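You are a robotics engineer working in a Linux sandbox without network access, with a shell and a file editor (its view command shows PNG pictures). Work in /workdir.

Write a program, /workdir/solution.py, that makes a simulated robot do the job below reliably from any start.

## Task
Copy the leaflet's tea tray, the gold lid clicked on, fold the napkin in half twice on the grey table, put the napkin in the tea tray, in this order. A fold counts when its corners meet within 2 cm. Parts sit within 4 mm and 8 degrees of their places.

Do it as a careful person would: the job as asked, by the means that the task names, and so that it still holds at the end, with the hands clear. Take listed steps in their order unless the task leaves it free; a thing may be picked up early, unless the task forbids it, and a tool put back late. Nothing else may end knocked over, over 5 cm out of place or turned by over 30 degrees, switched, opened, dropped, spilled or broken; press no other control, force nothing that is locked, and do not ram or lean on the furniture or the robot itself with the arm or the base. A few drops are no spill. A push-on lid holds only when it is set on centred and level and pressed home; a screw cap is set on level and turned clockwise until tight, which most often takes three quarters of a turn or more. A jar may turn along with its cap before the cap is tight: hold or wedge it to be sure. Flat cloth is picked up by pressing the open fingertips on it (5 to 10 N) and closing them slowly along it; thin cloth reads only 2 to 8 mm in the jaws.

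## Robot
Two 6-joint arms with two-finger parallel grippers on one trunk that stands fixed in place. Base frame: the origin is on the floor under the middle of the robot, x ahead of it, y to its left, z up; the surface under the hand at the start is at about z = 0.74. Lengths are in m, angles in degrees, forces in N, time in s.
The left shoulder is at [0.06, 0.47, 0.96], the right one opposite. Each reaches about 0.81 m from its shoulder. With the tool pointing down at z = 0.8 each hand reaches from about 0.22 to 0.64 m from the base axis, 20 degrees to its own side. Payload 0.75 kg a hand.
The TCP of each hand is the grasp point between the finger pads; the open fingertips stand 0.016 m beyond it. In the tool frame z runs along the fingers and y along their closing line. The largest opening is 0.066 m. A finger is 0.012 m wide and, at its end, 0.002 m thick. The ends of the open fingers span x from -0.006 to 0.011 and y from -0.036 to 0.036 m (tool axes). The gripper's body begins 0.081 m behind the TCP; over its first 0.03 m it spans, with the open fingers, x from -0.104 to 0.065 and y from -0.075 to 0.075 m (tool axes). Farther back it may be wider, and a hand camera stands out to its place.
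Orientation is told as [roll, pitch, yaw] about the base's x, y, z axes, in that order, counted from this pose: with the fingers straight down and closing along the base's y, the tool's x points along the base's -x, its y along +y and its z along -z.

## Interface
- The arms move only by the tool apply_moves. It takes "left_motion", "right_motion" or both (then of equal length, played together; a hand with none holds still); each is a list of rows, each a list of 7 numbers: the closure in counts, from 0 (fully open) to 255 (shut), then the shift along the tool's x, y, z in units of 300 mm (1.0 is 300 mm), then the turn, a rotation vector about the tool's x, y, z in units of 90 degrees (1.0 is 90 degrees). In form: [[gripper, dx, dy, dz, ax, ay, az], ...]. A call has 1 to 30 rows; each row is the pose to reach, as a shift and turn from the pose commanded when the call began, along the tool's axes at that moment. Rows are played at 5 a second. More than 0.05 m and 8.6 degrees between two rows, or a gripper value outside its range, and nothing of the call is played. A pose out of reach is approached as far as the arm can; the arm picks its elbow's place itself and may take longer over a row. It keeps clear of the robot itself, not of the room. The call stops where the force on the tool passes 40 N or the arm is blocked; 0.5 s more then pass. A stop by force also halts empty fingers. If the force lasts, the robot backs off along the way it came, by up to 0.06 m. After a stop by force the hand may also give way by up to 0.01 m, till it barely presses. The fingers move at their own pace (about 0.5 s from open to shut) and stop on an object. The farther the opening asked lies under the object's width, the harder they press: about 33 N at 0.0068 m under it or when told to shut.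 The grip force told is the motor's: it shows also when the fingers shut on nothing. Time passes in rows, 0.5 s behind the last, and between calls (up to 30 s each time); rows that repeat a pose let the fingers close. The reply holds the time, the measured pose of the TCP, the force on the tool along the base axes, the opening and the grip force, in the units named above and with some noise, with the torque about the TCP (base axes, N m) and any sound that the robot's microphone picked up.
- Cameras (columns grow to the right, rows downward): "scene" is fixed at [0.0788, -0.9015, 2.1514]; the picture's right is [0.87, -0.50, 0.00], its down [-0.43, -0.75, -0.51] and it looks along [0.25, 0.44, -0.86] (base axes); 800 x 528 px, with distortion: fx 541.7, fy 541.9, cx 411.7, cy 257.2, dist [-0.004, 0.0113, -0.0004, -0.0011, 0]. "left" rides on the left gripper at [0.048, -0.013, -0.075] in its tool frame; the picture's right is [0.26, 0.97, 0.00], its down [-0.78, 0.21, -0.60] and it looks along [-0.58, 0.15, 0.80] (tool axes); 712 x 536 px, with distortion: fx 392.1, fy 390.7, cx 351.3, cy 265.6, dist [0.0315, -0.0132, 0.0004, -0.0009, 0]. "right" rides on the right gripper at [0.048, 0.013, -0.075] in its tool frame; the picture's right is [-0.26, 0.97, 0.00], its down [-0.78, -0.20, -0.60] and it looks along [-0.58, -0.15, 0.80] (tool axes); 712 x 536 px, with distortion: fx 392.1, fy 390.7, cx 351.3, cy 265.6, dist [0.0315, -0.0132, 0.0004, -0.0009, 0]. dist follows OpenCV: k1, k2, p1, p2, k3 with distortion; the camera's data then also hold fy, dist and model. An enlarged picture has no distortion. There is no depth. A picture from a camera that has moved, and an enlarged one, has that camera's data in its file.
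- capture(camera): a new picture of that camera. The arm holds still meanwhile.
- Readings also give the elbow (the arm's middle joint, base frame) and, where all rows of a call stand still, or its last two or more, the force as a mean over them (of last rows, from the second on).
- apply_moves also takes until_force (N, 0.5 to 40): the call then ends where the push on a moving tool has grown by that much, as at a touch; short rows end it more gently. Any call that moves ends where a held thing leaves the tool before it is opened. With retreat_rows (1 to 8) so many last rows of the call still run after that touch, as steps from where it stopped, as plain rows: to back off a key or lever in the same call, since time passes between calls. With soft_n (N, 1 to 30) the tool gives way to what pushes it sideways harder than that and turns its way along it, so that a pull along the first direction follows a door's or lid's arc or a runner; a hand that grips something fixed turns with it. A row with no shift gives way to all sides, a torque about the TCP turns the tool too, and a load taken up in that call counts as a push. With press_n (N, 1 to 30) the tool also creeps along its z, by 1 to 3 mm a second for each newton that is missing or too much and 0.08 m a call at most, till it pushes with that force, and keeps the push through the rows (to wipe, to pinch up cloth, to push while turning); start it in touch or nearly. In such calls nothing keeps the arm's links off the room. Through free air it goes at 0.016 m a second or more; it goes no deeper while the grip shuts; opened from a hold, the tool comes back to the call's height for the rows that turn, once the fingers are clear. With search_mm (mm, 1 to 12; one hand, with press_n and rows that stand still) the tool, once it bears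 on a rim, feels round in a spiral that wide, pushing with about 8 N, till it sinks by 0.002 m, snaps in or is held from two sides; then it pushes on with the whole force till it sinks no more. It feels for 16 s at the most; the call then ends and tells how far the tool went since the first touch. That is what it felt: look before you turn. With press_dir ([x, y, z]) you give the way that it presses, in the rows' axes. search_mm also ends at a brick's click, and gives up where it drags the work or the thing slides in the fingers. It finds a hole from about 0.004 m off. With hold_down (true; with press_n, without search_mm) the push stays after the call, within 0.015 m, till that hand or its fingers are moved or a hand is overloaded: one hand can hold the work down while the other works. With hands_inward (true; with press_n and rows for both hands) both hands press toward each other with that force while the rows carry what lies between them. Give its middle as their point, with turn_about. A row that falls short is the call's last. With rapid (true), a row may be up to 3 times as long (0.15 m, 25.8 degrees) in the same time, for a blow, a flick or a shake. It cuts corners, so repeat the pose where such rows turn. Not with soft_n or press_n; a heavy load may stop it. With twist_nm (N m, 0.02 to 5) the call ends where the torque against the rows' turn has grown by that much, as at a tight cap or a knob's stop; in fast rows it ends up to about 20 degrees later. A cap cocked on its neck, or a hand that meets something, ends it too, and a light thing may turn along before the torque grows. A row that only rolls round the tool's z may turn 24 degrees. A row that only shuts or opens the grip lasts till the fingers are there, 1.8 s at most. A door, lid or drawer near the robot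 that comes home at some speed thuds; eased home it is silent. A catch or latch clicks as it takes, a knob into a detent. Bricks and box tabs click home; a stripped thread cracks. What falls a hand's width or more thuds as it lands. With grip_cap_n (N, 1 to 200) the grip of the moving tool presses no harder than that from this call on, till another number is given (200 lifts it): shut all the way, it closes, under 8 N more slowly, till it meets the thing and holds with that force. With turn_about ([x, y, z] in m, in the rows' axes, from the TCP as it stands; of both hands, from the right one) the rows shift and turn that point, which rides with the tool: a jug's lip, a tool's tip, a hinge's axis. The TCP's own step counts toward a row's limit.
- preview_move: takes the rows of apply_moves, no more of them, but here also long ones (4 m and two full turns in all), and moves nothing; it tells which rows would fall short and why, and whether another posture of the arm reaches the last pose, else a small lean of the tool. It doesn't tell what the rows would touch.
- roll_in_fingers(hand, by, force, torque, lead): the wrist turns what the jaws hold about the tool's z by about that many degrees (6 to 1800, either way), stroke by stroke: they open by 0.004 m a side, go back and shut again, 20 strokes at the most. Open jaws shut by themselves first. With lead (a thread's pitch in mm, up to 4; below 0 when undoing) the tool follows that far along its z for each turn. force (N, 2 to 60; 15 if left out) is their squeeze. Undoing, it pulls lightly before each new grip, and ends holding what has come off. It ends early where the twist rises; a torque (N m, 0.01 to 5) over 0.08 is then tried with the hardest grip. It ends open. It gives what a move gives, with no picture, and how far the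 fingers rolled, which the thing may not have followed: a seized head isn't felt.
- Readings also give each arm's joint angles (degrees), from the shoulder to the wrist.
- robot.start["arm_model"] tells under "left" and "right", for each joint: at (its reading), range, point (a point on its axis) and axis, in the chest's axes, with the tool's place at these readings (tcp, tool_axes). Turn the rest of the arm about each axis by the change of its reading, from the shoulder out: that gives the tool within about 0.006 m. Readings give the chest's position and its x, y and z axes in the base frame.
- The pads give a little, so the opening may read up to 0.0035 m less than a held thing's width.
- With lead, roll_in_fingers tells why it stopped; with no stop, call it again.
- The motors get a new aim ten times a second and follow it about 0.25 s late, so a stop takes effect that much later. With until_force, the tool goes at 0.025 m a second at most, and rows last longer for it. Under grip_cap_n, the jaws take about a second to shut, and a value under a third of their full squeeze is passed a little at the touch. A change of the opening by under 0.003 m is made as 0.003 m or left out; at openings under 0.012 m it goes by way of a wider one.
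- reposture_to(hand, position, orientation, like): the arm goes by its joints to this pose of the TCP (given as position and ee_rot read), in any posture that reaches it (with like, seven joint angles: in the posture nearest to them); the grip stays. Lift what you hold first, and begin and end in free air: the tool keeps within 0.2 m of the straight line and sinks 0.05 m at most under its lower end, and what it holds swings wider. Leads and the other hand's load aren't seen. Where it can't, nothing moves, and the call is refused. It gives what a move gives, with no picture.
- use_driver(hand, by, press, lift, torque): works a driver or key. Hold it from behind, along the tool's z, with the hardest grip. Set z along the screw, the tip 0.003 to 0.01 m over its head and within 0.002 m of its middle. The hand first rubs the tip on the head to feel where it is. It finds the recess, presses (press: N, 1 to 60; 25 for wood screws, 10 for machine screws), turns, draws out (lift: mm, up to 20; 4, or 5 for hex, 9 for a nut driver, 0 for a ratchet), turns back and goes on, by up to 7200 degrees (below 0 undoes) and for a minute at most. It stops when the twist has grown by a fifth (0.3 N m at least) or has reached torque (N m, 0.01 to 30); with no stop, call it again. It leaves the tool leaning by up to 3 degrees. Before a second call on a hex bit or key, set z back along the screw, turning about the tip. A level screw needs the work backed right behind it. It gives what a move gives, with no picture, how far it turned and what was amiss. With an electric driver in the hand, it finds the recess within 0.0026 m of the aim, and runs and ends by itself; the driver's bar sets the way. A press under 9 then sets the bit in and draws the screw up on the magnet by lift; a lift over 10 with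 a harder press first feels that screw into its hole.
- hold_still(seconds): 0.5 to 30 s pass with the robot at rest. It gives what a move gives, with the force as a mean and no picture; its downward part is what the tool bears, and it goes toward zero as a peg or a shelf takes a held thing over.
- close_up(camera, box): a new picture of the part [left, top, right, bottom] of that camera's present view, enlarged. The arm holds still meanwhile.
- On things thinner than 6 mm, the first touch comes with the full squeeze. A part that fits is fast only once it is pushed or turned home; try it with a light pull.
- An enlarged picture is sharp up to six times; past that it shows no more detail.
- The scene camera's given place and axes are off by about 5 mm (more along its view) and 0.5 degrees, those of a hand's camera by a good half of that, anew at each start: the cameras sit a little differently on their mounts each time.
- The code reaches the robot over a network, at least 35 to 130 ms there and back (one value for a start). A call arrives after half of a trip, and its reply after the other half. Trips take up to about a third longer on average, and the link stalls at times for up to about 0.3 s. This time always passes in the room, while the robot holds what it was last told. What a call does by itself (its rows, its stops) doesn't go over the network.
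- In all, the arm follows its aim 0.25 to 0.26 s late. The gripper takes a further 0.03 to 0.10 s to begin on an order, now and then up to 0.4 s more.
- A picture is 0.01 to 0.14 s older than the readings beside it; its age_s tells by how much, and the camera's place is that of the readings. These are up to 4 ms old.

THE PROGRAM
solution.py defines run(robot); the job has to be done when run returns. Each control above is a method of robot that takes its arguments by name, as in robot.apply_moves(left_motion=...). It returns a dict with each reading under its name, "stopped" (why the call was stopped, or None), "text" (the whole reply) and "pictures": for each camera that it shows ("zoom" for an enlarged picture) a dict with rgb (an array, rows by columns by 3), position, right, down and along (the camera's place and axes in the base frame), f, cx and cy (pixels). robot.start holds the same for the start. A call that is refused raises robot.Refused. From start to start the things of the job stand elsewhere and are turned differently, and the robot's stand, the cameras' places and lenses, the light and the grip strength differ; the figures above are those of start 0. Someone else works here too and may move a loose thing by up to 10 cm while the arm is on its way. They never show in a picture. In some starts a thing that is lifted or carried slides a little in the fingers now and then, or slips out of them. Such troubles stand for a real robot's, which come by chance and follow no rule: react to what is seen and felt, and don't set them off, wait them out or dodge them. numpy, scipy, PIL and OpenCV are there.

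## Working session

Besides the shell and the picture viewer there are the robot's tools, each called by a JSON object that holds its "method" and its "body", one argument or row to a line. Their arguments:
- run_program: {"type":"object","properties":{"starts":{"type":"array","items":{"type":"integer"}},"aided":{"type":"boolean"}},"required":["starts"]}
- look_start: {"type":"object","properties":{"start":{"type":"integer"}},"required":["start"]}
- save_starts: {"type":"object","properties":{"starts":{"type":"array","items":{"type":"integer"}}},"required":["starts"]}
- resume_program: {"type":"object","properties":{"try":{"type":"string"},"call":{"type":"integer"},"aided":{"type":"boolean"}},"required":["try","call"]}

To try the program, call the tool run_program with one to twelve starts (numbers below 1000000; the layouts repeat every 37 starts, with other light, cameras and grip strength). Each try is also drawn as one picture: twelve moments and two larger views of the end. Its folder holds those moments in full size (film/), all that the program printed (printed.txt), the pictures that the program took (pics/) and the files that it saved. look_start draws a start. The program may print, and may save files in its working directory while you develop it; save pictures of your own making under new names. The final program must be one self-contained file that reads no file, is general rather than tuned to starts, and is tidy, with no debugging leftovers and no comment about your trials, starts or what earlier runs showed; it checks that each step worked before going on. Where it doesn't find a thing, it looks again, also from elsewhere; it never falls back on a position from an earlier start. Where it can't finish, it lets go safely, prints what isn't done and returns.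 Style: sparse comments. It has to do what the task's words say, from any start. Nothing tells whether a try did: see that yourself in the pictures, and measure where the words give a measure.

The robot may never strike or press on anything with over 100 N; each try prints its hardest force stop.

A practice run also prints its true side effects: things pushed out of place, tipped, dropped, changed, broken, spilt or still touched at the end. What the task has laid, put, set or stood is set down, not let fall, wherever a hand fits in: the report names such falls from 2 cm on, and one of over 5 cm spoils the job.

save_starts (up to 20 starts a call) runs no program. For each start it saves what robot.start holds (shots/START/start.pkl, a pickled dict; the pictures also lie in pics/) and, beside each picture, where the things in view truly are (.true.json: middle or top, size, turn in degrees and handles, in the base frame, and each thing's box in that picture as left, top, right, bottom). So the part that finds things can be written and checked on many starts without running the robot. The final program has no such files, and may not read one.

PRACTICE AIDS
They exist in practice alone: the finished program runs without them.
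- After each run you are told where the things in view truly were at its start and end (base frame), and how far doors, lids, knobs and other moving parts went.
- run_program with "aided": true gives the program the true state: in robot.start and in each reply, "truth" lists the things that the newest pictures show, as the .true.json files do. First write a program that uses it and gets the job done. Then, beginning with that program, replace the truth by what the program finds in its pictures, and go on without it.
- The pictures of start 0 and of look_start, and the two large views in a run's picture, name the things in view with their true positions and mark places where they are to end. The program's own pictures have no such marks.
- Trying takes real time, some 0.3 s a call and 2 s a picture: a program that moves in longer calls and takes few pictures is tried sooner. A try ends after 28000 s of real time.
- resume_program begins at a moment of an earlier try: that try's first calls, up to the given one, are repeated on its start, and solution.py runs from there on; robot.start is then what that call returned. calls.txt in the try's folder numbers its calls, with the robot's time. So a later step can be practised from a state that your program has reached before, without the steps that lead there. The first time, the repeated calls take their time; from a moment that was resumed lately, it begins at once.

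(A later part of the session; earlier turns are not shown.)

View /workdir/dev/n043.jpg

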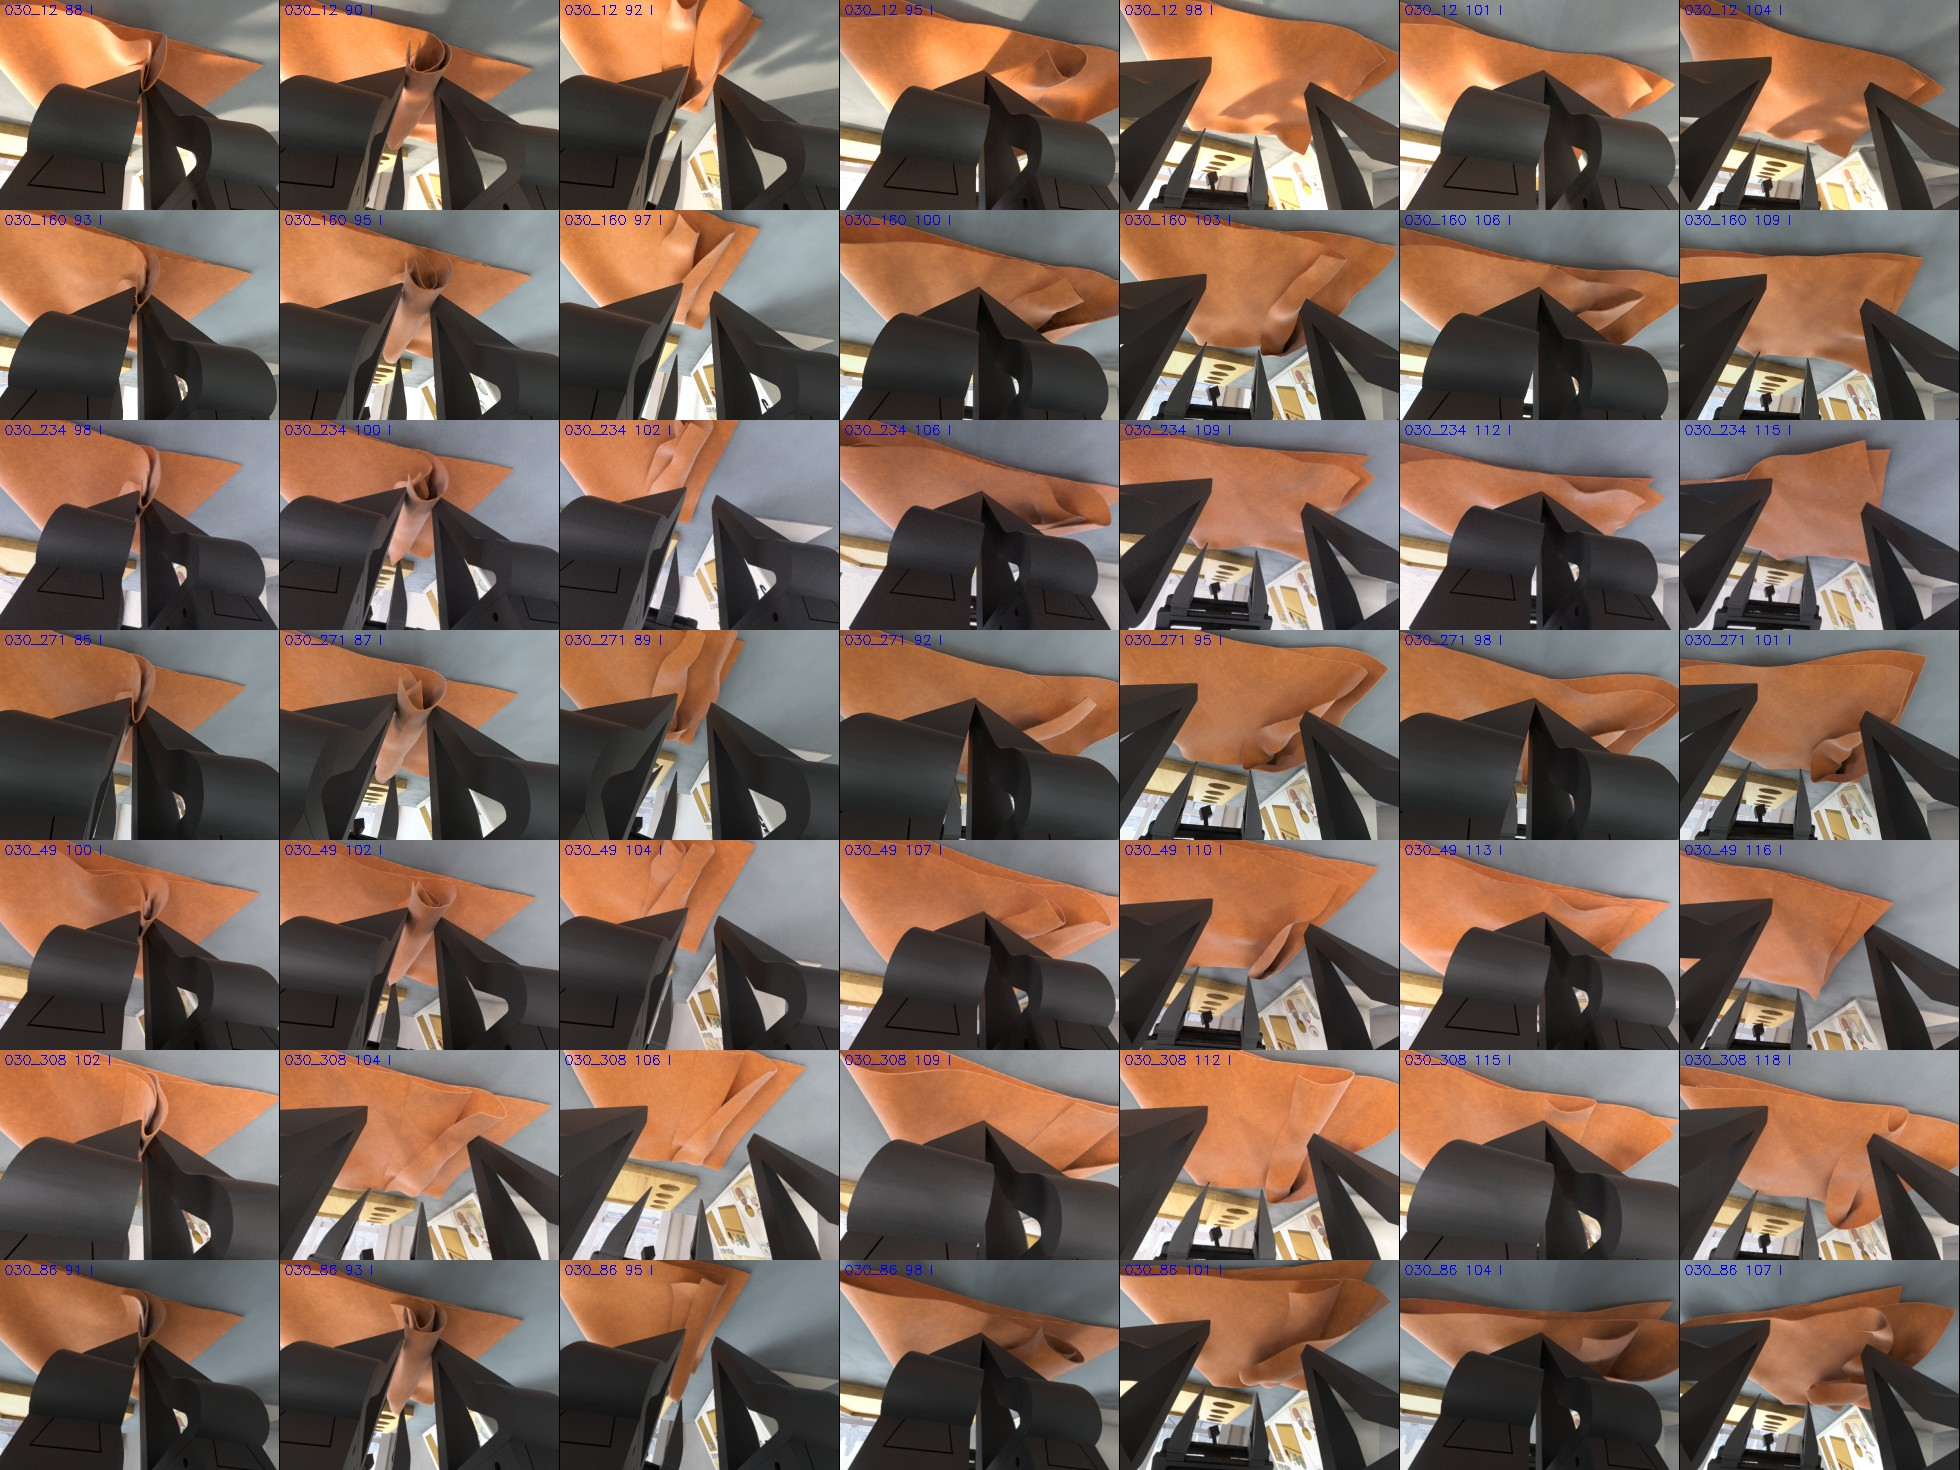

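```bash
cd /workdir; ls; wc -l src/*.py dev/t_y.py dev/util.py; cat dev/t_y.py
```

```text
dev
pics
runs
shots
solution.py
src
start0
  111 src/a_kin.py
  380 src/b_see.py
  188 src/c_arm.py
  415 src/d_job.py
   82 src/e_cloth.py
  220 dev/t_y.py
  147 dev/util.py
 1543 total
HANG=.157
X=np.array([1.,0]); Y=np.array([0,1.])
def st(a,tag,P): LOG(tag,a.side,'off',((tips(a)-P)*1000).round(1),'roll %.1f'%np.degrees(a.pose()[1][2,1]),'op',a.read('opening'),a.read('wrist_force'))
def press(arms,force):
    aim={a:a.pressing_aim(force[a]) for a in arms}
    return play({a:list(np.linspace(a.aim,aim[a],4)[1:])+[aim[a]] for a in arms})
def shut(robot,arms,op,force,shift=None,step=.0052):
    for _ in range(5):
        press(arms,force); w0=max(a.read('opening') for a in arms)
        ws=np.r_[np.linspace(w0,.014,2+int(max(w0-.014,0)/step))[1:] if w0>.018 else [],0]
        rows={a.side+'_motion':[[float(255*(1-w/.066)),*(np.zeros(3) if shift is None else forward(a.side,a.aim)[1].T@shift*(w0-w)/2/.3).tolist(),0,0,0] for w in ws] for a in arms}
        r=arms[0].note(robot.apply_moves(**rows))
        if not r['stopped']: break
        for a in arms: a.guess_aim(); a.open_to(min(x.read('opening') for x in arms))
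    for a in arms:
        a.open_to(0)
        if shift is not None: p,ax=forward(a.side,a.aim); a.aim=inverse(a.side,p+shift*w0/2,ax)
def mpinch(robot,P,AX,op,force,z=CLOTH_Z,shift=None,step=.0052):
    arms=list(P)
    for a in arms: a.open_to(op)
    go(arms,[{a:(at(P[a],z+.03),AX[a]) for a in arms},{a:(at(P[a],z+.009),AX[a]) for a in arms}],.015)
    for a in arms: a.settle(at(P[a],z+.007)-AX[a]@PINCH,AX[a],.0012,2)
    go(arms,[{a:(at(P[a],CLOTH_Z+.002),AX[a]) for a in arms}],.003)
    shut(robot,arms,op,force if isinstance(force,dict) else {a:force for a in arms},shift,step)
    for a in arms: st(a,'PINCH',at(P[a],CLOTH_Z)); a.floor=tips(a)[2]-.001-.005*abs(AX[a][2,0])
    arms[0].look(); nap(robot,'  pinched'); gaps(robot,'  pinched')
    T={a:tips(a)[:2] for a in arms}
    go(arms,[{a:(at(T[a],CLOTH_Z+.02),AX[a]) for a in arms}],.006)
    for a in arms: a.resync()
    return T

def lay(robot,arms,end,AX,back,L,prof,speed,tilt,tag,sweep=.024):
    n=np.cross(at(back,0),UP); prof=np.array(prof+[(L,.014+.004*(tag=='2'))])
    def one(a,s,z,t=0): return tilted(a,at(end[a]+(L-s)*back,a.floor+z),turn(n*np.radians(t))@AX[a],back,True)
    def pose(s,z,t=0): return {a:one(a,s,z,t) for a in arms}
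    go(arms,[pose(0,prof[0,1]+.02),pose(0,prof[0,1])],.012)
    if tag=='2':
        zoom_at(robot,at(end[arms[0]]+.15*back+.07*X,.82),.13); gaps(robot,tag+' hang'); nap(robot,'  ')
    else: arms[0].look(); nap(robot,'  1 hang')
    for a in arms: say(a,'  hang')
    run=np.r_[0,np.cumsum(norm(np.diff(prof,axis=0)))]; k=int(np.ceil((run[-1]-.012)/speed))
    d=np.r_[np.linspace(0,run[-1]-.012,k+1)[1:],run[-1]-.003,run[-1]]
    ps=[pose(np.interp(x,run,prof[:,0]),np.interp(x,run,prof[:,1]),tilt*max(2*x/run[-1]-1,0)) for x in d]
    aims={a:a.aims_for([a.drawn_in(p[a][0]-p[a][1]@PINCH,p[a][1]) for p in ps]) for a in arms}
    t0=arms[0].readings['time']
    r=arms[0].note(robot.apply_moves(**{a.side+'_motion':[a.row_for(q) for q in aims[a]] for a in arms},rapid=True))
    LOG('  lay rows',len(ps),'time',round(r['time']-t0,2))
    for a in arms:
        a.aim=aims[a][-1]
        if r['stopped']: a.guess_aim()
    for a in arms[:1+(tag=='2')]: a.look(); say(a,'  laid')
    gaps(robot,tag+' laid')
    for a in arms: a.open_to(.018)
    play({a:[a.aim] for a in arms})
    go(arms,[pose(L+sweep,.018+.006*(tag=='2'),tilt),pose(L+sweep+.004,.04)],.008)
    for a in arms: a.open_to(.066); a.resync()
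def tilted(a,T,ax,d,quiet=False):
    n=np.cross(UP,at(d,0))
    for t in sorted(range(-60,61,1),key=abs):
        r=turn(n*np.radians(t))@ax
        if a.reaches(T-r@PINCH,r,.004): return T,r
    LOG('   no tilt reaches',a.side,T.round(3))
    return T,ax
def outline_from(b,arm,points,heading,o=None):
    pts=np.c_[points,[CLOTH_Z]*len(points)]; mid=pts.mean(0); view=arm.view; best=None
    room=cv2.distanceTransform(view.clear.astype(np.uint8),cv2.DIST_L2,3)
    for distance in (.16,.2,.25,.3,.36,.42):
        for sw in range(-120,121,15):
            pose=b.view_pose(arm,mid,distance,sw)
            if not pose: continue
            eye,axes=compose(pose,arm.camera); local=(pts-eye)@axes
            spots=np.clip(local[:,:2]/np.maximum(local[:,2:],.01)*view.f+view.centre,0,np.array(room.shape[::-1])-1).astype(int)
            margin=(room[spots[:,1],spots[:,0]]*norm(local)/view.f).min()
            cost=max(.025-margin,0)*200+(norm(local)/unit(eye-pts)[:,2]).max()*5+abs(arm.bearing(mid)+sw-heading)/150
            if best is None or cost<best[0]: best=cost,pose,distance,sw,margin
    LOG('  view',arm.side,best[2:])
    arm.open_to(.066); b.travel(arm,best[1]); arm.resync(); o=o or Outline(b); o.add(arm.look()); return o
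def refine(o,cs,mid):
    out=[]
    for c in cs:
        near=o.rim[norm(o.rim-c)<.04]; f=near[np.argmax(near@(c-mid))] if len(near) else None
        if f is not None and len(o.unseen) and np.any(norm(o.unseen-f)<.008): f=None
        LOG('  corner',None if f is None else ((f-c)*1000).round()); out.append(c if f is None else f)
    return np.array(out)


def fold1(robot,b,speed,xe=.47,y0=.078,centre=0):
    N=Napkin(b); R,L=b.right,b.left
    c=N.survey([(.45,.1),(.45,-.1)]).corners(); LOG('corners',(c*1000).round().tolist()); nap(robot,'truth')
    u=unit(c[1]+c[2]-c[0]-c[3]); v=np.array([-u[1],u[0]]); hd=np.degrees(np.arctan2(u[1],u[0]))
    arms=[R,L]; S={R:1,L:-1}; C={R:c[:2],L:c[2:]}; P={}
    AX={a:hand_axes(hd+S[a]*90,14) for a in arms}
    b.park(L); b.park(R)
    for a in arms: C[a]=refine(outline_from(b,a,C[a],hd+S[a]*90),C[a],c.mean(0)); P[a]=C[a].mean(0)+S[a]*.015*v
    b.frame=C[R].mean(0)-own(robot)[1:3,:2].mean(0); LOG('frame',b.frame)
    skew=(C[R][1]-C[R][0]+C[L][0]-C[L][1])@unit(P[L]-P[R])/2; LOG('skew',skew)
    T=mpinch(robot,P,AX,.053,7); half=norm(T[L]-T[R])/2
    go(arms,[{a:tilted(a,at(T[a],.74+HANG+.03),AX[a],X) for a in arms}],.012)
    lay(robot,arms,{a:np.array([xe,y0-S[a]*half]) for a in arms},{a:hand_axes(S[a]*90,14) for a in arms},-X,.215,[(0,.165),(.085,.151),(.125,.122),(.17,.072)],speed,8,'1')
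    b.park(R); b.park(L); mid=np.array([xe-.07,y0]); zoom_at(robot,at(mid,.75),.16); gaps(robot,'FOLD 1'); nap(robot,'  ')
    return mid
def rot2(v,deg): return about_z(np.radians(deg))[:2,:2]@v
def spin(robot,b,c0,d0,c1,angle,radius,floor,deep=.005):
    R,L=b.right,b.left; arms=[R,L]; S={R:1,L:-1}; a0=np.degrees(np.arctan2(d0[1],d0[0]))
    def pose(t,dz):
        out={}
        for a in arms:
            P=at(c0+t*(c1-c0)-S[a]*(radius+.004*min(4*t,1))*rot2(d0,t*angle),floor[a]+dz); h=S[a]*70+.35*(a0+t*angle-90)
            out[a]=tilted(a,P,hand_axes(h,24),rot2(X,a.bearing(P)))
        return out
    for a in (L,R):
        a.open_to(0); P,ax=pose(0,.035)[a]; b.travel(a,(P-ax@PINCH,ax)); a.resync()
    go(arms,[pose(0,.008)],.012); go(arms,[pose(0,-deep)],.004)
    LOG('  spin z',[round((tips(a)[2]-floor[a])*1000,1) for a in arms])
    go(arms,[pose(t,-deep) for t in np.arange(1,17)/16],.016)
    LOG('  spin end',[((tips(a)-pose(1,0)[a][0])*1000).round().tolist() for a in arms])
    go(arms,[{a:(at(tips(a),floor[a]+.035),a.pose()[1]) for a in arms}],.008)
    for a in arms: a.open_to(.066)
    go(arms,[{a:(tips(a)+[0,-S[a]*.06,.03],a.pose()[1]) for a in arms}],.025)
def edge_at(view,P,out,span=.008,reach=.02,z=.741):
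    """how far beyond P the cloth ends, along out"""
    side=np.array([-out[1],out[0]]); ts=np.arange(-reach,reach,.0004)
    pts=P+np.linspace(-span,span,9)[:,None,None]*side+ts[:,None]*out; px=view.project(np.dstack([pts,np.full(pts.shape[:2],z)]))
    c=np.log((view.sample(px)+5)/(view.arm.grey+5)); tone=c[...,0]-c[...,2]; ok=view.shows(px); found=[]
    for t,k in zip(tone,ok):
        i=np.flatnonzero((t[:-1]>.5)&(t[1:]<=.5)&k[:-1]&k[1:])
        if len(i): found.append(ts[i[-1]]+.0002)
    return np.median(found) if len(found)>2 else None
def abpinch(robot,E,AX,d,op,e,force,z):
    arms=list(E); P={a:E[a]+d*(e[a]+op/2) for a in arms}
    for a in arms: a.open_to(op)
    go(arms,[{a:(at(P[a],z[a]+.02),AX[a]) for a in arms}],.015)
    for a in arms:
        v=a.look(); off=edge_at(v,E[a],-d,z=z[a]-.001); LOG('  edge',a.side,off and round(off*1000,1))
        if off is not None: E[a]=E[a]-d*off; P[a]=P[a]-d*off
    todo=arms
    for k in range(3):
        go(todo,[{a:(at(P[a],z[a]+.009),AX[a]) for a in todo}],.006)
        for a in todo: a.settle(at(P[a],z[a]+.006)-AX[a]@PINCH,AX[a],.001,2)
        go(todo,[{a:(at(P[a],z[a]+.001),AX[a]) for a in todo}],.003); before={a:tips(a) for a in todo}
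        press(todo,force); again=[]
        for a in todo:
            v=a.look(); A=tips(a)[:2]-d*a.read('opening')/2; off=edge_at(v,A,-d,.016,z=z[a]-.001)
            LOG('  pressed',a.side,'A at',round((A-E[a])@d*1000,1),'seen',off and round(off*1000,1),'drift',round((tips(a)-before[a])[:2]@d*1000,1),'z',round((tips(a)[2]-z[a])*1000,1),'roll %.1f'%np.degrees(a.pose()[1][2,1]*np.sign(a.pose()[1][:2,1]@d)))
            if off is not None and abs(off-e[a])>(.0015 if a.side=='left' else .003) and k<2: P[a]=P[a]+d*(e[a]-off)*.8; again.append(a)
        if not again: break
        todo=again; go(todo,[{a:(at(tips(a),z[a]+.012),AX[a]) for a in todo}],.004)
    B={a:tips(a)[:2]+d*a.read('opening')/2 for a in arms}
    for _ in range(3):
        w0=max(a.read('opening') for a in arms); n=2+int(w0/.006)
        rows={a.side+'_motion':[[float(np.clip(255*(1-w0*(1-t)/.066),0,255)),*(forward(a.side,a.aim)[1].T@at(d,0)*(w0/2+.002)*min(t+2/n,1)/.3).tolist(),0,0,0] for t in np.arange(n+1)/n] for a in arms}
        r=arms[0].note(robot.apply_moves(**rows))
        for a in arms: a.guess_aim(); a.open_to(min(x.read('opening') for x in arms))
        if not r['stopped']: break
        press(arms,force)
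    for a in arms: a.open_to(0); LOG('  shut',a.side,'B moved',((tips(a)[:2]+d*a.read('opening')/2-B[a])*1000).round(),'op',a.read('opening'))
    arms[1].look(); gaps(robot,'2 pinched'); T={a:tips(a)[:2] for a in arms}
    go(arms,[{a:(at(T[a]+.004*d,z[a]+.015),AX[a]) for a in arms}],.006)
    for a in arms: a.resync()
    return B
def spread(robot,A,AX,d,z,force,tag):
    arms=list(A)
    for a in arms: a.open_to(0)
    go(arms,[{a:(at(A[a],z[a]+.05),AX[a]) for a in arms},{a:(at(A[a],z[a]+.003),AX[a]) for a in arms}],.012)
    press(arms,{a:force for a in arms}); arms[1].look(); T={a:tips(a) for a in arms}; n=10
    rows={a.side+'_motion':[[float(255*(1-t)),*(forward(a.side,a.aim)[1].T@at(d,0)*.034*min(t+1/n,1)/.3).tolist(),0,0,0] for t in np.r_[np.arange(n+1)/n,1]] for a in arms}
    r=arms[0].note(robot.apply_moves(**rows))
    for a in arms: a.guess_aim(); a.open_to(.066)
    LOG('  spread A moved',[((tips(a)-at(d,0)*a.read('opening')/2-T[a])*1000).round().tolist() for a in arms],r['stopped'])
    go(arms,[{a:(at(tips(a),z[a]+.04),AX[a]) for a in arms}],.008); arms[1].look(); gaps(robot,tag)
def main(robot):
    b=prepare(robot); R,L=b.right,b.left; arms=[R,L]; S={R:1,L:-1}
    k=int(abs(robot.start['pictures'].get('scene',{'position':[.1]})['position'][0])*1e4); rng=np.random.default_rng(k+11)
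    op=.066; e=[.002,.0035][k%2]; F=[7,10][k//2%2]; side=.022; sweep=[0,.03][k//8%2]; roll=0; FS=rng.choice([3,6])
    LOG('VARIANT e',e,'F',F,'sweep',sweep,'FS',FS)
    mid=fold1(robot,b,.04,xe=.48); floor={a:a.floor+.001 for a in arms}; c=np.array([.425,.01])
    spin(robot,b,mid,Y,c,-90,.10,floor); b.park(R); b.park(L); zoom_at(robot,at(c,.75),.16); gaps(robot,'SPUN'); nap(robot,'  ')
    o=outline_from(b,R,c+box_corners((.0,-.09),(.18,.09)),60); outline_from(b,R,c+box_corners((-.18,-.09),(-.02,.0)),90,o); b.park(R); outline_from(b,L,c+box_corners((-.18,0),(-.02,.09)),-90,o)
    k=o.corners(); LOG('corners',(k*1000).round().tolist(),'unseen',len(o.unseen))
    d=unit(k[1]+k[2]-k[0]-k[3]); n=np.array([-d[1],d[0]]); hd=np.degrees(np.arctan2(d[1],d[0])); w=unit(k[3]-k[0])
    E={R:k[0]+w*.016,L:k[3]-w*side}; AX={a:turn(-at(n,0)*np.radians(roll))@hand_axes(hd+S[a]*90,22) for a in arms}
    for a in (L,R): a.open_to(op); b.travel(a,(at(E[a]+d*op/2,.79)-AX[a]@PINCH,AX[a])); a.resync()
    B=abpinch(robot,E,AX,d,op,{R:.004,L:e},{R:9,L:F},floor); hem={a:(B[a]-E[a])@d for a in arms}
    G={R:k[1]+n*.016-d*(hem[R]-.005),L:k[2]-n*side-d*(hem[L]-.005)}
    def pose(t,z): return {a:tilted(a,at(B[a]+t*(G[a]-B[a]),floor[a]+z),AX[a],d) for a in arms}
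    go(arms,[pose(.2,.05),pose(.5,.075)],.015); L.look(); gaps(robot,'2 mid'); t=tips(L); LOG('  rel',[((x-t)*1000).round().tolist() for x in own(robot)[1:3]],[a.read('opening') for a in arms])
    go(arms,[pose(.8,.055),pose(.97,.025),pose(1,.012)],.015); L.look(); gaps(robot,'2 laid'); nap(robot,'  ')
    for a in arms: a.open_to(.02 if sweep else .066)
    play({a:[a.aim] for a in arms}); L.look()
    go(arms,[pose(1+sweep/.21,.016),pose(1+sweep/.21,.06)],.008); L.look(); gaps(robot,'2 free')
    for a in arms: a.resync()
    for back,tag in((.048-sweep*.7,'spread 1'),(.008,'spread 2')):
        AX={a:next((x for x in (hand_axes(hd+S[a]*90,l) for l in range(22,46,3)) if a.reaches(at(G[a]+d*.03,.75)-x@PINCH,x,.006)),hand_axes(hd+S[a]*90,42)) for a in arms}
        spread(robot,{a:G[a]-d*back+S[a]*n*.008 for a in arms},AX,d,{a:floor[a]+.002 for a in arms},FS,tag)
    go(arms,[{a:(tips(a)+[0,-S[a]*.06,.02],a.pose()[1]) for a in arms}],.025)
    b.park(R); b.park(L); c=c+d*.086; zoom_at(robot,at(c,.75),.11); gaps(robot,'FOLD 2'); nap(robot,'  ')
    mid=np.array([b.tray.place[0]-.043,.02]); spin(robot,b,c,d,mid,90-hd,.062,{a:floor[a]+.002 for a in arms})
    b.park(R); b.park(L); zoom_at(robot,at(mid,.75),.11); gaps(robot,'SPUN 2')
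    transfer(robot,b,mid,.04,2)
def transfer(robot,b,mid,depth,tilt,lift=.04):
    R=b.right
    o=outline_from(b,R,mid+box_corners((-.1,-.1),(.1,.1)),60); c=o.corners(); LOG('corners',(c*1000).round().tolist(),'unseen',len(o.unseen))
    u=unit(c[1]-c[0]); v=np.array([-u[1],u[0]]); hd=np.degrees(np.arctan2(u[1],u[0])); E=(c[0]+c[1])/2
    band=(o.rim[abs((o.rim-E)@u)<.02]-E)@v; E=E+v*np.median(band[band<.08]); op=depth+.016
    ax=turn(at(u,0)*np.radians(tilt))@hand_axes(hd,20)
    P=at(E+(depth-op/2)*v,CLOTH_Z+.003); R.open_to(op)
    b.travel(R,(P+.05*UP-ax@PINCH,ax)); R.resync(); R.look()
    go([R],[{R:(P+.016*UP,ax)}],.012); R.settle(P+.012*UP-ax@PINCH,ax,.0012,2); go([R],[{R:(P+.001*UP,ax)}],.003)
    press([R],{R:5}); R.look(); say(R,'  pressed'); gaps(robot,'3 pressed')
    p0,a0=forward(R.side,R.aim); n=11; rows=[]; inner=tips(R)[:2]+v*op/2
    for t in np.arange(0,n+1)/n:
        rows.append([float(255*(1-op*(1-t)/.066)),*(a0.T@at(v,0)*(op/2+.004)*min(t+2/n,1)/.3).tolist(),0,0,0])
    R.grip=255.; R.feel(rows); say(R,'PINCH 3'); LOG('  inner moved',((tips(R)[:2]+v*R.read('opening')/2-inner)*1000).round(1)); R.look(); gaps(robot,'3 pinched'); T=tips(R)[:2]
    go([R],[{R:(at(T,.76),ax)}],.008); R.resync()
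    go([R],[{R:(at(T-.01*v,.74+lift),ax)}],.012); R.look(); say(R,'  half'); gaps(robot,'3 half')
    basin=b.tray.place[:2]-.043*X; rim=b.tray.place[1]+.15; end=basin-Y*(.105-depth); roll=lambda t:turn(np.radians([t,0,0]))@hand_axes(0,8); ax=roll(max(tilt,15))
    go([R],[{R:(np.array([basin[0],min(rim+.03,T[1]-.05),.74+lift]),ax)},{R:(np.array([basin[0],rim-.06,.745+lift]),ax)}],.01); R.look(); gaps(robot,'3 rim')
    go([R],[{R:(at(end+.04*Y,.746+lift*.8),ax)},{R:(at(end,.76),roll(30))}],.01); R.look(); gaps(robot,'3 laid')
    R.set_opening(.018); go([R],[{R:(at(end-depth*Y,.775),roll(30))},{R:(at(end-(depth+.01)*Y,.82),roll(20))}],.008)
    R.open_to(.066); R.move((R.pose()[0]+[0,-.15,.15],R.pose()[1])); R.look(); zoom_at(robot,at(basin,.75),.12); gaps(robot,'END'); nap(robot,'  ')
```

```bash
cd /workdir; cat src/a_kin.py src/c_arm.py
```

```text
import cv2
import numpy as np
from scipy.optimize import least_squares
from scipy.spatial.transform import Rotation

UP = np.array([0.0, 0.0, 1.0])
DOWN_AXES = np.diag([-1.0, 1.0, -1.0])
SHOULDER = {"left": np.array([0.06, 0.47, 0.96]), "right": np.array([0.06, -0.47, 0.96])}
UPPER_ARM, FOREARM, HAND = np.array([0.0595, 0.0, 0.3]), 0.3, 0.2
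JOINT_LOW = np.radians([-170, -100, 14, -170, 8, -170])
JOINT_HIGH = np.radians([170, 68, 172, 170, 122, 170])
REACH, FULL_OPENING = 0.598, 0.066
BIAS_SPREAD = 0.03
STIFFNESS = np.array([216.0, 216, 216, 72, 72, 72])
PINCH = np.array([0.0035, 0.0, 0.015])


class Trouble(Exception):
    """A step did not work."""


def norm(v):
    return np.linalg.norm(v, axis=-1)


def unit(v):
    return v / (norm(v)[..., None] + 1e-12)


def at(xy, z):
    return np.array([xy[0], xy[1], z])


def cross(a, b):
    return a[..., 0] * b[..., 1] - a[..., 1] * b[..., 0]


def compose(outer, inner):
    return outer[0] + outer[1] @ inner[0], outer[1] @ inner[1]


def relative(frame, pose):
    return frame[1].T @ (pose[0] - frame[0]), frame[1].T @ pose[1]


def swing(a, b):
    """The shortest turn that takes direction a to b."""
    normal = np.cross(a, b)
    return turn(unit(normal if norm(normal) > 1e-9 else np.array([1.0, 0, 0])) * np.arctan2(norm(normal), a @ b))


def axes_about(axis):
    return swing(UP, axis)


def turn(vector):
    return cv2.Rodrigues(np.asarray(vector, float))[0]


def turn_vector(matrix):
    return Rotation.from_matrix(matrix).as_rotvec()


def about_y(a):
    return turn([0, a, 0])


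def about_z(a):
    return turn([0, 0, a])


def hand_axes(heading, lean=0.0, spin=0.0):
    """Tool axes with the fingers leaning from straight down toward the heading (degrees)."""
    a, b, c = np.radians([heading, lean, spin])
    return about_z(a) @ about_y(-b) @ about_z(c) @ DOWN_AXES


def forward(side, q):
    upper = about_z(q[0]) @ about_y(q[1])
    fore = upper @ about_y(q[2])
    axes = fore @ about_z(q[3]) @ about_y(q[4]) @ about_z(q[5])
    return SHOULDER[side] + upper @ UPPER_ARM + FOREARM * fore[:, 2] + HAND * axes[:, 2], axes


def joint_axes(side, q):
    """A point on each joint's axis, and the axes."""
    frames = [about_z(q[0])]
    for about, angle in zip((about_y, about_y, about_z, about_y, about_z), q[1:]):
        frames.append(frames[-1] @ about(angle))
    elbow = SHOULDER[side] + frames[1] @ UPPER_ARM
    wrist = elbow + FOREARM * frames[2][:, 2]
    return np.array([SHOULDER[side]] * 2 + [elbow] * 2 + [wrist] * 2), np.array([f[:, i] for f, i in zip(frames, (2, 1, 1, 2, 1, 2))])


def inverse(side, place, axes):
    wrist = place - HAND * axes[:, 2] - SHOULDER[side]
    span, upper, crook = norm(wrist), norm(UPPER_ARM), np.arctan2(UPPER_ARM[0], UPPER_ARM[2])
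    rise = np.arccos(np.clip((upper ** 2 + span ** 2 - FOREARM ** 2) / (2 * upper * span), -1, 1))
    bend = np.arccos(np.clip((span ** 2 - upper ** 2 - FOREARM ** 2) / (2 * upper * FOREARM), -1, 1))
    q = [np.arctan2(wrist[1], wrist[0]), np.arctan2(norm(wrist[:2]), wrist[2]) - rise - crook, bend + crook]
    m = (about_z(q[0]) @ about_y(q[1] + q[2])).T @ axes
    return np.array(q + [np.arctan2(m[1, 2], m[0, 2]), np.arccos(np.clip(m[2, 2], -1, 1)), np.arctan2(m[2, 1], -m[2, 0])])


def joint_slack(q):
    """How far each joint's aim lies from the joint under gravity, and the half width of its friction band."""
    upper, fore, hand = np.sin([q[1] + 0.196, q[1] + q[2], q[1] + q[2] + q[4]])
    shoulder = 0.92 * upper + 0.6 * fore + 0.14 * hand
    sag = [0, -shoulder, -0.6 * fore - 0.1 * hand, 0, -0.4 * hand, 0]
    band = [0.26, 0.1 + 0.57 * abs(shoulder), 0.52, 0.2, 0.2, 0.35]
    return np.radians(sag), np.radians(band)


def hand_points(opening):
    """Points on the outside of the fingers, the camera and the gripper's body, in the tool frame."""
    points = []
    for s in (0, 0.006, 0.012, 0.02, 0.03, 0.04, 0.052, 0.065, 0.08):
        for x in np.linspace(-0.0012 - 0.36 * s, 0.0086 + 0.205 * s, 3):
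            points += [(x, side * (opening / 2 + y), 0.015 - s) for side in (1, -1) for y in (0.1 * s, 0.0023 + 0.42 * s)]
    points += [(x, y, -0.07) for x in (0.035, 0.05, 0.065) for y in (-0.03, -0.01, 0.01, 0.03)]
    points += [(x, y, -0.081) for x in np.linspace(-0.104, 0.03, 7) for y in np.linspace(-0.075, 0.075, 7)]
    points += [(0.065, y, z) for y in np.linspace(-0.06, 0.06, 5) for z in (-0.081, -0.11, -0.14)]
    return np.array(points)


def body_points(kind):
    a, z = (g.ravel() for g in np.meshgrid(np.linspace(0, 2 * np.pi, 12, endpoint=False), np.linspace(0, kind.height, 4)))
    return np.c_[kind.radius * np.cos(a), kind.radius * np.sin(a), z]


class Arm:
    """One arm, moved in calibrated coordinates, with its joints' sag and friction fed forward."""

    STILL = np.radians([0.025, 0.025, 0.035, 0.08, 0.08, 0.25])

    def __init__(self, robot, readings, side):
        self.robot, self.readings, self.side = robot, readings, side
        self.shoulder, self.outward = SHOULDER[side], 1 if side == "left" else -1
        s = self.outward
        sight = np.array([[0.256 * s, 0.967, 0], [-0.7755, 0.205 * s, -0.597], [-0.577, 0.153 * s, 0.802]]).T
        self.camera = np.array([0.048, -0.013 * s, -0.075]), turn(turn_vector(sight))
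        self.bias = np.zeros(6)
        self.greys, self.grey = [], np.array([145.0, 150.0, 150.0])
        self.grip, self.held = 0.0, None
        self.aim, self.synced = None, False
        self.guess_aim()

    def read(self, name):
        return self.readings[f"{self.side}_{name}"]

    def joints(self):
        axes = Rotation.from_euler("xyz", self.read("ee_rot"), degrees=True).as_matrix() @ DOWN_AXES
        return inverse(self.side, np.array(self.read("position")), axes)

    def pose(self):
        return forward(self.side, self.joints() + self.bias)

    def bearing(self, place):
        return np.degrees(np.arctan2(place[1] - self.shoulder[1], place[0] - self.shoulder[0]))

    def span(self, place, axes):
        return norm(place - HAND * axes[:, 2] - self.shoulder)

    def reaches(self, place, axes, margin=0.0):
        if self.span(place, axes) > REACH - margin:
            return False
        q = inverse(self.side, place, axes)
        return bool(np.all(q > JOINT_LOW + 8 * margin) and np.all(q < JOINT_HIGH - 8 * margin))

    def drawn_in(self, place, axes):
        """The pose, pulled toward the shoulder if it is out of reach."""
        wrist = place - HAND * axes[:, 2] - self.shoulder
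        room = np.sqrt(max((REACH - 0.001) ** 2 - wrist[2] ** 2, 0))
        return place - at(unit(wrist[:2]), 0) * max(norm(wrist[:2]) - room, 0), axes

    def note(self, reply):
        if "out of reach" in reply["text"]:
            reply["stopped"] = reply["stopped"] or "a pose was out of reach"
        self.readings.update(reply)
        return reply

    def look(self):
        view = View(self.robot.capture(camera=self.side)["pictures"][self.side], self)
        view.note_grey()
        return view

    def guess_aim(self):
        q = self.joints()
        self.aim, self.synced = q + joint_slack(q)[0], False

    def resync(self):
        """Makes the commanded pose known again; only in free air."""
        if self.synced:
            return
        self.guess_aim()
        place, axes = forward(self.side, self.aim)
        angles = Rotation.from_matrix(axes @ DOWN_AXES).as_euler("xyz", degrees=True)
        try:
            self.note(self.robot.reposture_to(hand=self.side, position=place.tolist(), orientation=angles.tolist(),
                                              like=self.read("joint angles")))
            self.synced = True
        except self.robot.Refused:
            pass

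    def line(self, stops, step=0.036, start=None):
        """Poses along straight lines through the stops, one a row, slowing down at each stop."""
        place, axes = start or self.pose()
        poses = []
        for i, (goal, goal_axes) in enumerate(stops):
            rotation = turn_vector(goal_axes @ axes.T)
            count = int(np.ceil(max(norm(goal - place) / step, np.degrees(norm(rotation)) / 6.5) + 1e-6))
            shares = np.arange(1, count + 1) / count
            if norm(goal - place) / count > (0.004 if i == len(stops) - 1 else 0.016):
                shares = np.r_[0.35 / count, shares[:-1], 1 - 0.4 / count, 1 - 0.1 / count, 1]
            poses += [self.drawn_in(place + s * (goal - place), turn(s * rotation) @ axes) for s in shares]
            place, axes = goal, goal_axes
        return poses

    def aims_for(self, poses, trim=False):
        q = self.joints()
        sag, band = joint_slack(q)
        lead = self.aim - q - sag
        excess = (lead - np.clip(lead, -band, band)) * trim
        aims, anchor, lead = [], q, np.zeros(6)
        for place, axes in poses:
            goal = inverse(self.side, place, axes) - self.bias
            moving = abs(goal - anchor) > self.STILL
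            lead = np.where(moving, np.sign(goal - anchor), lead)
            anchor = np.where(moving, goal, anchor)
            sag, band = joint_slack(goal)
            aims.append(goal + sag + band * lead + excess * (excess * lead > 0))
        return aims

    def row_for(self, aim):
        shift, axes = relative(forward(self.side, self.aim), forward(self.side, aim))
        return [self.grip, *(shift / 0.3).tolist(), *(turn_vector(axes) / (np.pi / 2)).tolist()]

    def move(self, *stops, step=0.036, **options):
        return play({self: self.aims_for(self.line(stops, step))}, **options)

    def settle(self, place, axes, within=0.0007, tries=4):
        for _ in range(tries):
            if norm(self.pose()[0] - place) < within and norm(turn_vector(axes @ self.pose()[1].T)) < 0.012:
                break
            play({self: self.aims_for(self.line([(place, axes)], 0.012), trim=True)})

    def pressing_aim(self, force):
        """The aim at which the fingertips press straight down from where they are, driven by the shoulder alone."""
        q = self.joints()
        points, pivots = joint_axes(self.side, q + self.bias)
        sag, band = joint_slack(q)
        return q + sag - force * np.cross(pivots, self.tips() - points)[:, 2] / STIFFNESS + band * [0, 1, 0, 0, 0, 0]

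    def tips(self):
        place, axes = self.pose()
        return place + axes @ PINCH

    def relax(self):
        """Stops pressing on whatever the hand touches."""
        q = self.joints()
        return play({self: [q + joint_slack(q)[0]]})

    def open_to(self, opening):
        self.grip = float(np.clip(255 * (1 - opening / FULL_OPENING), 0, 255))

    def set_opening(self, opening, **options):
        self.open_to(opening)
        return play({self: [self.aim]}, **options)

    def feel(self, rows, **options):
        """Plays rows under force control, after which the commanded pose is no longer known."""
        reply = self.note(self.robot.apply_moves(**{f"{self.side}_motion": rows}, **options))
        self.guess_aim()
        return reply


def play(plans, **options):
    """Plays joint aims, a row each, for one arm or both."""
    arms = list(plans)
    steps = [np.array([arm.aim for arm in arms])]
    for i in range(max(len(aims) for aims in plans.values())):
        last, aims = steps[-1], np.array([plans[arm][min(i, len(plans[arm]) - 1)] for arm in arms])
        for count in range(1 + int(abs(aims - last).max() / 0.3), 99):
            between = np.linspace(last, aims, count + 1)
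            changes = [relative(forward(arm.side, a[k]), forward(arm.side, b[k])) for k, arm in enumerate(arms) for a, b in zip(between, between[1:])]
            if all(norm(shift) < 0.047 and norm(turn_vector(axes)) < 0.14 for shift, axes in changes):
                break
        steps += list(between[1:])
    for begin in range(1, len(steps), 30):
        part = steps[begin:begin + 30]
        rows = {f"{arm.side}_motion": [arm.row_for(aims[i]) for aims in part] for i, arm in enumerate(arms)}
        reply = arms[0].note(arms[0].robot.apply_moves(**rows, **options))
        for arm, aim in zip(arms, part[-1]):
            arm.aim = aim
            if reply["stopped"]:
                arm.guess_aim()
        if reply["stopped"]:
            break
    return reply
```

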